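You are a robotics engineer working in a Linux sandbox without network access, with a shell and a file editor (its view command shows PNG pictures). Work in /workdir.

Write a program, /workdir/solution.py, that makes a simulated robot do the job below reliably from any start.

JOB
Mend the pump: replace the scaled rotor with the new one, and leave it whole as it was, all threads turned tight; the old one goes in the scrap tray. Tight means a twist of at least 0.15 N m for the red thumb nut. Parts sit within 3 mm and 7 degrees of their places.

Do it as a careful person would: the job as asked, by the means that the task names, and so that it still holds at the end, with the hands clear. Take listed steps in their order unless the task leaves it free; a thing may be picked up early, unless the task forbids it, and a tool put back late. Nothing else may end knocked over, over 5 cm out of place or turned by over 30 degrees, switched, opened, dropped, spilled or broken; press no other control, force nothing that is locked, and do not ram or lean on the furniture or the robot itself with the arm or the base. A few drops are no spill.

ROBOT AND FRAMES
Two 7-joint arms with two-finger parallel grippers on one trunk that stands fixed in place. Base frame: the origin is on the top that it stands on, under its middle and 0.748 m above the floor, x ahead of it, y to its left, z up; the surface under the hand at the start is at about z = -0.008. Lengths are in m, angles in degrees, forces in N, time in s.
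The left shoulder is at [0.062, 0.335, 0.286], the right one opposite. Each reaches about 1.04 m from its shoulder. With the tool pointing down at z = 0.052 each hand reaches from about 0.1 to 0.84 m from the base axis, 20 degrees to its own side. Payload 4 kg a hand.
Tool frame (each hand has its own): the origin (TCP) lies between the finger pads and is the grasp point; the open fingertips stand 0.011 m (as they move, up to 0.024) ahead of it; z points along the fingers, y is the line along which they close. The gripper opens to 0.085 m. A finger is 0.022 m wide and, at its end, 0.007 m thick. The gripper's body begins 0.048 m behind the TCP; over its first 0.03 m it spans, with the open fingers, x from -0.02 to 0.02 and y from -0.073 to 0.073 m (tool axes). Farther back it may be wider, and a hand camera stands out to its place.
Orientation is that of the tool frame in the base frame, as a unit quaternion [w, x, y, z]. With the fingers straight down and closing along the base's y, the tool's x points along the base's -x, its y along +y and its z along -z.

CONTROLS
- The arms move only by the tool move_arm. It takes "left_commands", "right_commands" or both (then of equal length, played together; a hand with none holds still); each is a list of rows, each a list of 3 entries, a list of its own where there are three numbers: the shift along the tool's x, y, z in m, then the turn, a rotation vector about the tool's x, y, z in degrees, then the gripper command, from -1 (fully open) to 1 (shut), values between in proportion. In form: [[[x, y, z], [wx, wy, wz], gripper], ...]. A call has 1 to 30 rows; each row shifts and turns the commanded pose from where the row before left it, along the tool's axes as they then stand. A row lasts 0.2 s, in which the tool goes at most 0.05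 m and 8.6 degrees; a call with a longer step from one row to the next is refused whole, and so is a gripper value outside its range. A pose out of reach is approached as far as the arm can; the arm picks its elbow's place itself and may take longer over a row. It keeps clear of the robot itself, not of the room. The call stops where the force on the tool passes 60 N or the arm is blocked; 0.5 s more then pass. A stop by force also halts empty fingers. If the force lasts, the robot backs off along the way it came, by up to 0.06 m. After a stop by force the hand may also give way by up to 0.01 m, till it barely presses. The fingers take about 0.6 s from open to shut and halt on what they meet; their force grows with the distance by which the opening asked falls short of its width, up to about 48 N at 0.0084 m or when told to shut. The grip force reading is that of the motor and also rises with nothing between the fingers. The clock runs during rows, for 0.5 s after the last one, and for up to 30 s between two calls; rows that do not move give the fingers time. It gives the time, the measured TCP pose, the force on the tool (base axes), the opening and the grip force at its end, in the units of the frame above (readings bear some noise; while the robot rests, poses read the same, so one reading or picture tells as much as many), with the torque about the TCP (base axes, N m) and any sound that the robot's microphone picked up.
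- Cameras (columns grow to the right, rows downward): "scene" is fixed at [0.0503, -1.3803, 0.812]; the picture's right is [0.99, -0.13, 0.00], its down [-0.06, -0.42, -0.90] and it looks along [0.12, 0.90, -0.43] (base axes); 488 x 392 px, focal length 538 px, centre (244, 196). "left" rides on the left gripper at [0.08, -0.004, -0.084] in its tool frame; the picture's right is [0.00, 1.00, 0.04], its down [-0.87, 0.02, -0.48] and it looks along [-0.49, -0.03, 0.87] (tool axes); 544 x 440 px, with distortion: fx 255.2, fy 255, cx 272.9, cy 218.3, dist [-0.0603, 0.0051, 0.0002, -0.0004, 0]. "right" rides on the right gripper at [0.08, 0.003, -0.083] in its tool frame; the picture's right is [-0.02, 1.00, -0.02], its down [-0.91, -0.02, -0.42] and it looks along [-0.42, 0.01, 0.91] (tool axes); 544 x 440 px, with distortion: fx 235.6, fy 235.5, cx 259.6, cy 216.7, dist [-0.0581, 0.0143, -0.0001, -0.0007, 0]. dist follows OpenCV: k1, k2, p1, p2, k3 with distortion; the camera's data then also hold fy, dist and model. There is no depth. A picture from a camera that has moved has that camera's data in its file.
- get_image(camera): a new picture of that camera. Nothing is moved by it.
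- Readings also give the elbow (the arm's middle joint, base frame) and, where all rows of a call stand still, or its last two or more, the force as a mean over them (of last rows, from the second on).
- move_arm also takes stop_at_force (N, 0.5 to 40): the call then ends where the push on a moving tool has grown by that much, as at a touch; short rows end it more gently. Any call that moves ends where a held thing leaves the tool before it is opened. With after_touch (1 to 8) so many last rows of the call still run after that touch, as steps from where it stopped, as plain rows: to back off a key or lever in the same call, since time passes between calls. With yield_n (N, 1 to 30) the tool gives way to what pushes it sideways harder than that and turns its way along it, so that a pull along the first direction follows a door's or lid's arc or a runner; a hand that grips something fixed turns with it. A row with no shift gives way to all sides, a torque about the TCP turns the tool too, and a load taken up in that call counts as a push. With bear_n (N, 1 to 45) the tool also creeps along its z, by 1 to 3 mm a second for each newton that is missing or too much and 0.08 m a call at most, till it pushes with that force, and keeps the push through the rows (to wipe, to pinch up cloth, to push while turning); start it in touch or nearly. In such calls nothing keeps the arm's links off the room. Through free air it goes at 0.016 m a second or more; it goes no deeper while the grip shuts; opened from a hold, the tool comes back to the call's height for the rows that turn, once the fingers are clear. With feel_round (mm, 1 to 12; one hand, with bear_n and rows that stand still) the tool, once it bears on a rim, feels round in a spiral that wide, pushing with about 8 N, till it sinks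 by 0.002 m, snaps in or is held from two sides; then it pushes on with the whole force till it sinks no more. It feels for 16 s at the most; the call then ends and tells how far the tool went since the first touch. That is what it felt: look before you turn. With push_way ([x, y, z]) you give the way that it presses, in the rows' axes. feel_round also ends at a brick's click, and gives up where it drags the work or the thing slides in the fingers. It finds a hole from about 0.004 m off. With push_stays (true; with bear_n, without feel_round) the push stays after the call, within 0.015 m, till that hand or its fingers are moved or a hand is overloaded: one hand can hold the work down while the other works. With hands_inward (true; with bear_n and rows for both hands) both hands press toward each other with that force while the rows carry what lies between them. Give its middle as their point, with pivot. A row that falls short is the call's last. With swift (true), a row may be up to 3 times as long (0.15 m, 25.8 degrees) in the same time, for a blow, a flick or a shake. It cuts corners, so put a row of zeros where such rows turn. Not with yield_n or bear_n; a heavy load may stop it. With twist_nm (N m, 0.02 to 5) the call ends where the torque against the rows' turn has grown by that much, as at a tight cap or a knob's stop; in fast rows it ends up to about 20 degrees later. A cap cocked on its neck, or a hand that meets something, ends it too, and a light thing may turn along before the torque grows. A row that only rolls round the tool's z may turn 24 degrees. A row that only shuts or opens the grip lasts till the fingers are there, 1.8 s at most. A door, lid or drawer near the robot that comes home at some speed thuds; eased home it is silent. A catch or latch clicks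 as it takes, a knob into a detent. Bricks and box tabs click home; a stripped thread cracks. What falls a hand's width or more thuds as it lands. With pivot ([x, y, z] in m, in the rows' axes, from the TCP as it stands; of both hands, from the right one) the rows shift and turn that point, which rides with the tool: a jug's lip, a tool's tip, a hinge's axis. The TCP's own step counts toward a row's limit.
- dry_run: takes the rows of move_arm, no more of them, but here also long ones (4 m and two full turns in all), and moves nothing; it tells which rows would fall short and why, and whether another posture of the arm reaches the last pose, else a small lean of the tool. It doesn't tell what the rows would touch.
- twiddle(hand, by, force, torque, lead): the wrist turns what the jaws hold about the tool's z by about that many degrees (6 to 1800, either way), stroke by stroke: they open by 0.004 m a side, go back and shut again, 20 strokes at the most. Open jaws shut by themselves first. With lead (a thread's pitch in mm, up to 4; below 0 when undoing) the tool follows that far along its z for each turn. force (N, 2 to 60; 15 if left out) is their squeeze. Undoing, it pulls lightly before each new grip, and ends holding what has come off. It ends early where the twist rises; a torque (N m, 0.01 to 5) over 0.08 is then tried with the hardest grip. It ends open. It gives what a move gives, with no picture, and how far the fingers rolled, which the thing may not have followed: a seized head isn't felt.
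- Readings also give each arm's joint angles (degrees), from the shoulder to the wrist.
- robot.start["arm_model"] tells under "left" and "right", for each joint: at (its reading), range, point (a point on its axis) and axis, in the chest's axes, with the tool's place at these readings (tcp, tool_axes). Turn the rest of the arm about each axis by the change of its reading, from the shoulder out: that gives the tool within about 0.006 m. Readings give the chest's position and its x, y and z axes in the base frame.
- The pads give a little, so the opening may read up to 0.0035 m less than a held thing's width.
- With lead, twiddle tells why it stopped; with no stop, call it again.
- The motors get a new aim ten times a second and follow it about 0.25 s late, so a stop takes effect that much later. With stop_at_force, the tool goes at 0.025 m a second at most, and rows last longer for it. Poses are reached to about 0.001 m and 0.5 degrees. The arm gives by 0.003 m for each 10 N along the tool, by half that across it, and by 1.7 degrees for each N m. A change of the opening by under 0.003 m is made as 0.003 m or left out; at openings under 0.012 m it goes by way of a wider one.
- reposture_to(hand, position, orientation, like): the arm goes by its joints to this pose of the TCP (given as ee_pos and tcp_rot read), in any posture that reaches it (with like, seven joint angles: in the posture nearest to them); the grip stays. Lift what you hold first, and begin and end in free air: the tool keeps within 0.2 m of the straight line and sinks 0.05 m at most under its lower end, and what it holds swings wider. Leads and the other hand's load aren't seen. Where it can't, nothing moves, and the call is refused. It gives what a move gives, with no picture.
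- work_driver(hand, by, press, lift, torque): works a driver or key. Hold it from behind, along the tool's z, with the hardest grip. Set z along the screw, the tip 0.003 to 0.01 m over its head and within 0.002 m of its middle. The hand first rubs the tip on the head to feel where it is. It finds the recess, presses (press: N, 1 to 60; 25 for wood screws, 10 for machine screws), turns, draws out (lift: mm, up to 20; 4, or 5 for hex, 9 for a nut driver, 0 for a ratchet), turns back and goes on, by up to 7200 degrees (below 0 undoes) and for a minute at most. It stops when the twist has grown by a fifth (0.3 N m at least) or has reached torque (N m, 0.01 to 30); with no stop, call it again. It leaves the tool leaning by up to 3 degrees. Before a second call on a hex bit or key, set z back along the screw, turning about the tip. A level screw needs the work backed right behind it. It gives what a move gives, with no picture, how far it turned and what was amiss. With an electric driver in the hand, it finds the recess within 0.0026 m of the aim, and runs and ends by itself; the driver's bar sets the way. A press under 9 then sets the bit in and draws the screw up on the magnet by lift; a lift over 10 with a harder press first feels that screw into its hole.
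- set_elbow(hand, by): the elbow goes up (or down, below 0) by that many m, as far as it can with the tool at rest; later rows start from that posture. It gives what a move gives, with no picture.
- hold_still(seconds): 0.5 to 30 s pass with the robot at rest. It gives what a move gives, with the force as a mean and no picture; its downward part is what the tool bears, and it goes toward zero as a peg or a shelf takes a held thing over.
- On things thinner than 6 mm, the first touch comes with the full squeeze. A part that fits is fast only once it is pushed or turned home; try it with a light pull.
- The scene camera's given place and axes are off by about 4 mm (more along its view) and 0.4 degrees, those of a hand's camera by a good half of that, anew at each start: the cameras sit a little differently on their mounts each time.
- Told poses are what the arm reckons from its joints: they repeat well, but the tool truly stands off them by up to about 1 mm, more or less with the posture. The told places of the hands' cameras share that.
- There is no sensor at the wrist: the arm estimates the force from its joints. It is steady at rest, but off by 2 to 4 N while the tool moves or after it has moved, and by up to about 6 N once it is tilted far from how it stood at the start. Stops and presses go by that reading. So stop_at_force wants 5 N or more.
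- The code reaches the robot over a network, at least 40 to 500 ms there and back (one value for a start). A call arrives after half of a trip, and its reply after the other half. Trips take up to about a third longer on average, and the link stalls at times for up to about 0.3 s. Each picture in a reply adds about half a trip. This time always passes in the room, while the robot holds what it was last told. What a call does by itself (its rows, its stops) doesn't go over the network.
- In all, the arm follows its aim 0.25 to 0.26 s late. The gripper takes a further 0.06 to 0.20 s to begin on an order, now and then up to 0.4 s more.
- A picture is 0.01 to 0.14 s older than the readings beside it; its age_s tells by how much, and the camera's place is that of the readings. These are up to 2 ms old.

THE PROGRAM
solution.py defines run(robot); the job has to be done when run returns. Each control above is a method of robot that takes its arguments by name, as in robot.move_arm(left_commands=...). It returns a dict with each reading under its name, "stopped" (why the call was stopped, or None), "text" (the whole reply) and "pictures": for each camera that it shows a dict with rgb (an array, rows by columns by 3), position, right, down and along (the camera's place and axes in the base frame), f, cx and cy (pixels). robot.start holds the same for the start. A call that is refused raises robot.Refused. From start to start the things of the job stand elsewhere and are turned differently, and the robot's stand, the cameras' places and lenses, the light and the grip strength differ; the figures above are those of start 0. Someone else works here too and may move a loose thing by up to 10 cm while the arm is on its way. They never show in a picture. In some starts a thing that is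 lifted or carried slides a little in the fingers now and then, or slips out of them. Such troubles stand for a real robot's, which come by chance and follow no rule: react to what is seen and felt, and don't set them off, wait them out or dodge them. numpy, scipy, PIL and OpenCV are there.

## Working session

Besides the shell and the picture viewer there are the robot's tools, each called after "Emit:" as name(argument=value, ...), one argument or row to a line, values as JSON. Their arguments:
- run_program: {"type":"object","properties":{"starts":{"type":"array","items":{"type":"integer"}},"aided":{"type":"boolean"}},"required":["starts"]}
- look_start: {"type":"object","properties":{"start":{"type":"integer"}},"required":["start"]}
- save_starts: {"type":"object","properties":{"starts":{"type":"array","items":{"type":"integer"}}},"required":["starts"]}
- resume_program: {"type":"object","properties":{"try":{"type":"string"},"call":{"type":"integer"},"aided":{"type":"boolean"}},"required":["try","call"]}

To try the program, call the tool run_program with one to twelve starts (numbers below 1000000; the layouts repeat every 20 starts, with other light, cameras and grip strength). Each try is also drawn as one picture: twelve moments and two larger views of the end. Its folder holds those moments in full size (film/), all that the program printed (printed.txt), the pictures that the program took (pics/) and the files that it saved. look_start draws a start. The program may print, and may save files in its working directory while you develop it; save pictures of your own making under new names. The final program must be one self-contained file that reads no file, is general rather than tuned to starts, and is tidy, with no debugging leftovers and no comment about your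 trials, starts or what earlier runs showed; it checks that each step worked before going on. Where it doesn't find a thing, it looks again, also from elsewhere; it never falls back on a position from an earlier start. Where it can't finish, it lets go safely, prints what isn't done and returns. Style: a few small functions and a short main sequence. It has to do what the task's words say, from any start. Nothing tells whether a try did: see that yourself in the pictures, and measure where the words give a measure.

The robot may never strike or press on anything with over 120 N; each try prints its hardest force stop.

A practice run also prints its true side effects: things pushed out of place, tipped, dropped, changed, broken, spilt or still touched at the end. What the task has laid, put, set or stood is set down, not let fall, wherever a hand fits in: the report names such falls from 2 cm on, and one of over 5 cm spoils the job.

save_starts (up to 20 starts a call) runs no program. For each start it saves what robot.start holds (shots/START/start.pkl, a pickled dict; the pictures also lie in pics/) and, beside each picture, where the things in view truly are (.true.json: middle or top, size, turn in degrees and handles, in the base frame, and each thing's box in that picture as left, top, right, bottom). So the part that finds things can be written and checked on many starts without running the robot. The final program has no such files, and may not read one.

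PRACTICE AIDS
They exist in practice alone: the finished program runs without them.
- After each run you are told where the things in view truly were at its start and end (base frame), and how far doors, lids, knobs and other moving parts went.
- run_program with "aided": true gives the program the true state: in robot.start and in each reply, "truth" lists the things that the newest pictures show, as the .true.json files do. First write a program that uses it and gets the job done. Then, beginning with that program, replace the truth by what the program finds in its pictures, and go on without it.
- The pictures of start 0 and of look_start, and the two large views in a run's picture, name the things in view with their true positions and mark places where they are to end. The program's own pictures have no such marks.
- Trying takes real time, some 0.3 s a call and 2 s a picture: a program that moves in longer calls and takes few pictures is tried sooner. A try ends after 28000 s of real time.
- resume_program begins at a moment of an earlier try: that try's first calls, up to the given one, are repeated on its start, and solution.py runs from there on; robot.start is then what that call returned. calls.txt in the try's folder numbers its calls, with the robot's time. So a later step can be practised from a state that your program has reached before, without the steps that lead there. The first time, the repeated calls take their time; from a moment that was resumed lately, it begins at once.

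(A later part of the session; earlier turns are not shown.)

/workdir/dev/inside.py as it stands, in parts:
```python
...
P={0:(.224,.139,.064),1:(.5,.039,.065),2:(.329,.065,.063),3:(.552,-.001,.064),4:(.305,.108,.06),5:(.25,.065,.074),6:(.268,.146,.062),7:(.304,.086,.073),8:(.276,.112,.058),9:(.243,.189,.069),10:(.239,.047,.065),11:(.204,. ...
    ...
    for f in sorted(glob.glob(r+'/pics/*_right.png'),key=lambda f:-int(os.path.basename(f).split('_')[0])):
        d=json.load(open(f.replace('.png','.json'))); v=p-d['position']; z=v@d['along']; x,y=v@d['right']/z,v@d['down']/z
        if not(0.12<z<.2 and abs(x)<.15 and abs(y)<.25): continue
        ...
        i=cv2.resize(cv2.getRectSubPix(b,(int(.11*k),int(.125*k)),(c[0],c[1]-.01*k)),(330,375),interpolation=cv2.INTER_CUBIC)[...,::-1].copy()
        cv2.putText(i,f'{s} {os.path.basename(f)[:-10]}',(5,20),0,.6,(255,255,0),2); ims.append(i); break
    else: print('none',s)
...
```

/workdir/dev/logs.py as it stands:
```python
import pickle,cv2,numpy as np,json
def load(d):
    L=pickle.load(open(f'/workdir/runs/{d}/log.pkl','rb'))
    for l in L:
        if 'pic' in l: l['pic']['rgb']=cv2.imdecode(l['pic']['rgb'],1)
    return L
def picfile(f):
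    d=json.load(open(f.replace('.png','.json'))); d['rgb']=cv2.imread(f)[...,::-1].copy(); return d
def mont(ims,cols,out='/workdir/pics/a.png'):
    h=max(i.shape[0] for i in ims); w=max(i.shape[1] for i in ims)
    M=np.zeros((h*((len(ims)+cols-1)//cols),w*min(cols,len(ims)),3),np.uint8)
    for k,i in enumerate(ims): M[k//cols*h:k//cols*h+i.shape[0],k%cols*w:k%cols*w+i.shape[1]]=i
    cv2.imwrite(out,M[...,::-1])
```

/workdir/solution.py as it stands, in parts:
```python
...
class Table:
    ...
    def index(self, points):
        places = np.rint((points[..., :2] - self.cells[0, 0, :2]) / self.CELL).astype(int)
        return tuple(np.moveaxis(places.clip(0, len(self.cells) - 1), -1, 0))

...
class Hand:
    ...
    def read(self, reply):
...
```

View /workdir/pics/inside_052.png

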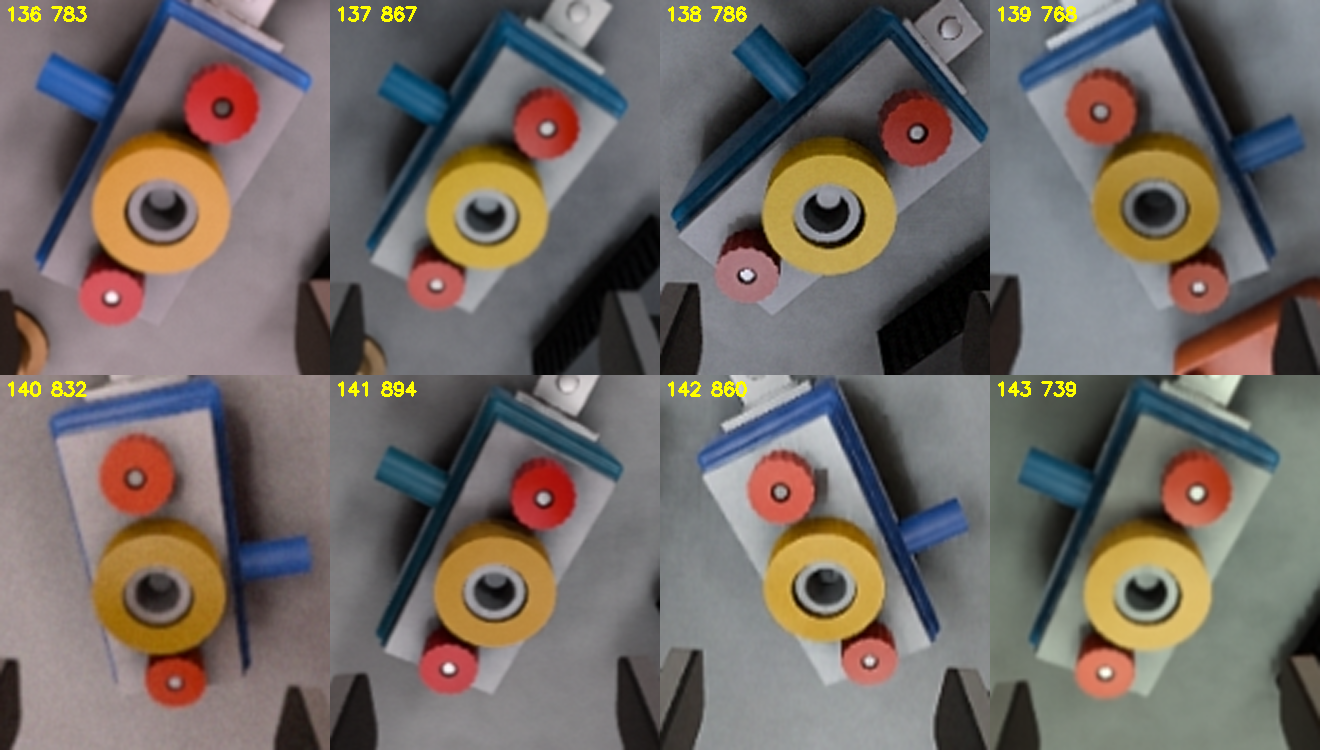

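```bash
cd /workdir && cat > /tmp/w.py <<'E'
import re
src=open('dev/inside.py').read(); exec(src[:src.index('ims=[]')])
ims=[]
for r in ['051_start124','051_start125','051_start126','051_start128','051_start131','052_start142']:
    s=int(r.split('start')[1]); p=np.array(P[s%20]); row=[]
    for f in sorted(glob.glob(f'runs/{r}/pics/*_right.png'),key=lambda f:int(os.path.basename(f).split('_')[0]))[:-8]:
        d=json.load(open(f.replace('.png','.json'))); v=p-d['position']; z=v@d['along']; x,y=v@d['right']/z,v@d['down']/z
        if not(0.13<z<.22 and abs(x)<.15 and abs(y)<.3): continue
        b=cv2.imread(f); k=d['f']/z; c=(d['cx']+x*d['f'],d['cy']+y*d['f'])
        i=cv2.resize(cv2.getRectSubPix(b,(int(.11*k),int(.11*k)),(c[0],c[1]-.005*k)),(190,190),interpolation=cv2.INTER_CUBIC)
        h=cv2.cvtColor(i,cv2.COLOR_BGR2HSV)
        if (((h[...,0]<8)|(h[...,0]>170))&(h[...,1]>110)&(h[...,2]>90)).mean()>.012: continue
        i=i[...,::-1].copy(); cv2.putText(i,f'{s} {os.path.basename(f)[:-10]}',(5,16),0,.5,(255,255,0),1); row.append(i)
    ims+=row[-7:]
mont(ims,7,'/workdir/pics/wells.png')
E
python /tmp/w.py; cmp solution.py dev/final_051.py && cmp solution.py runs/052_start143/solution.py && echo "final file is the tested one"; cat runs/05[12]_*/printed.txt | grep -v tight | sort | uniq -c; grep -l Trying runs/05[12]_*/printed.txt | wc -l; cat runs/05[12]_*/printed.txt | grep tight | sort | sed -n '1p;$p'
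```

```text
final file is the tested one
      1 Trying again, as the cover did not come to rest in its place.
      3 Trying again, as the cover is not where it was.
      1 Trying again, as the cover slipped out of the fingers.
      1 Trying again, as the filter ring did not come along.
      2 Trying again, as the filter ring is not in the fingers as it was.
      1 Trying again, as the filter ring is not where it was.
      1 Trying again, as the new rotor is not where it was.
      1 Trying again, as the scaled rotor slipped out of the fingers.
      1 Trying again, as the strainer slipped out of the fingers.
      1 Trying again, as the thumb nut is not where it was.
8
Thumb nut tight at 0.26 N m.
Thumb nut tight at 0.56 N m.
```

View /workdir/pics/wells.png

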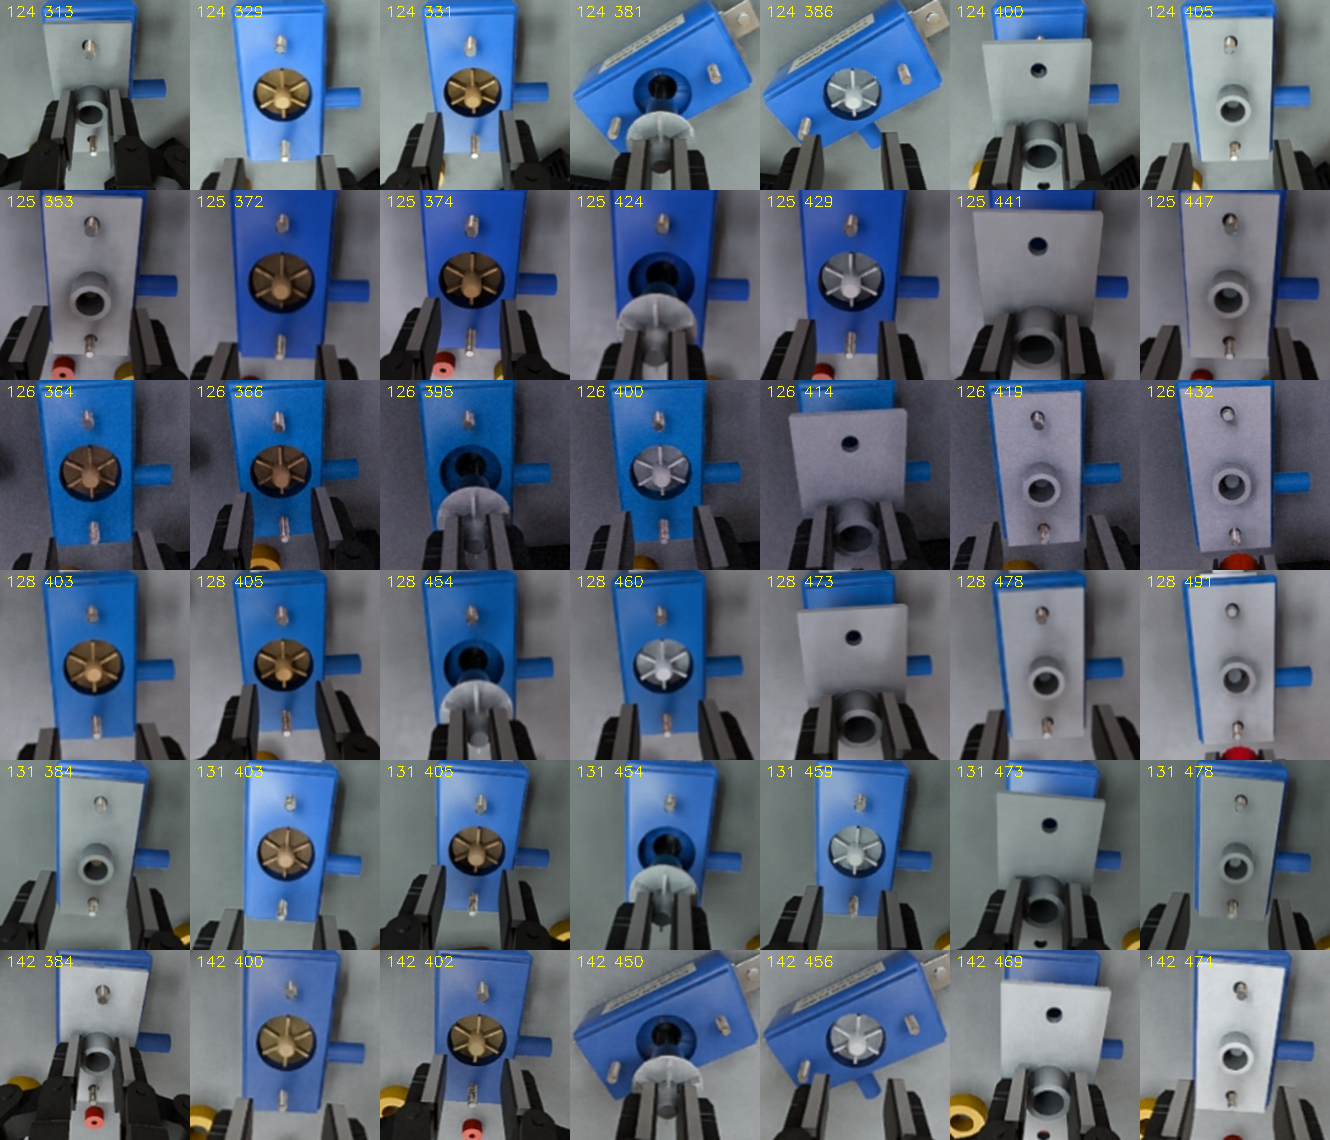

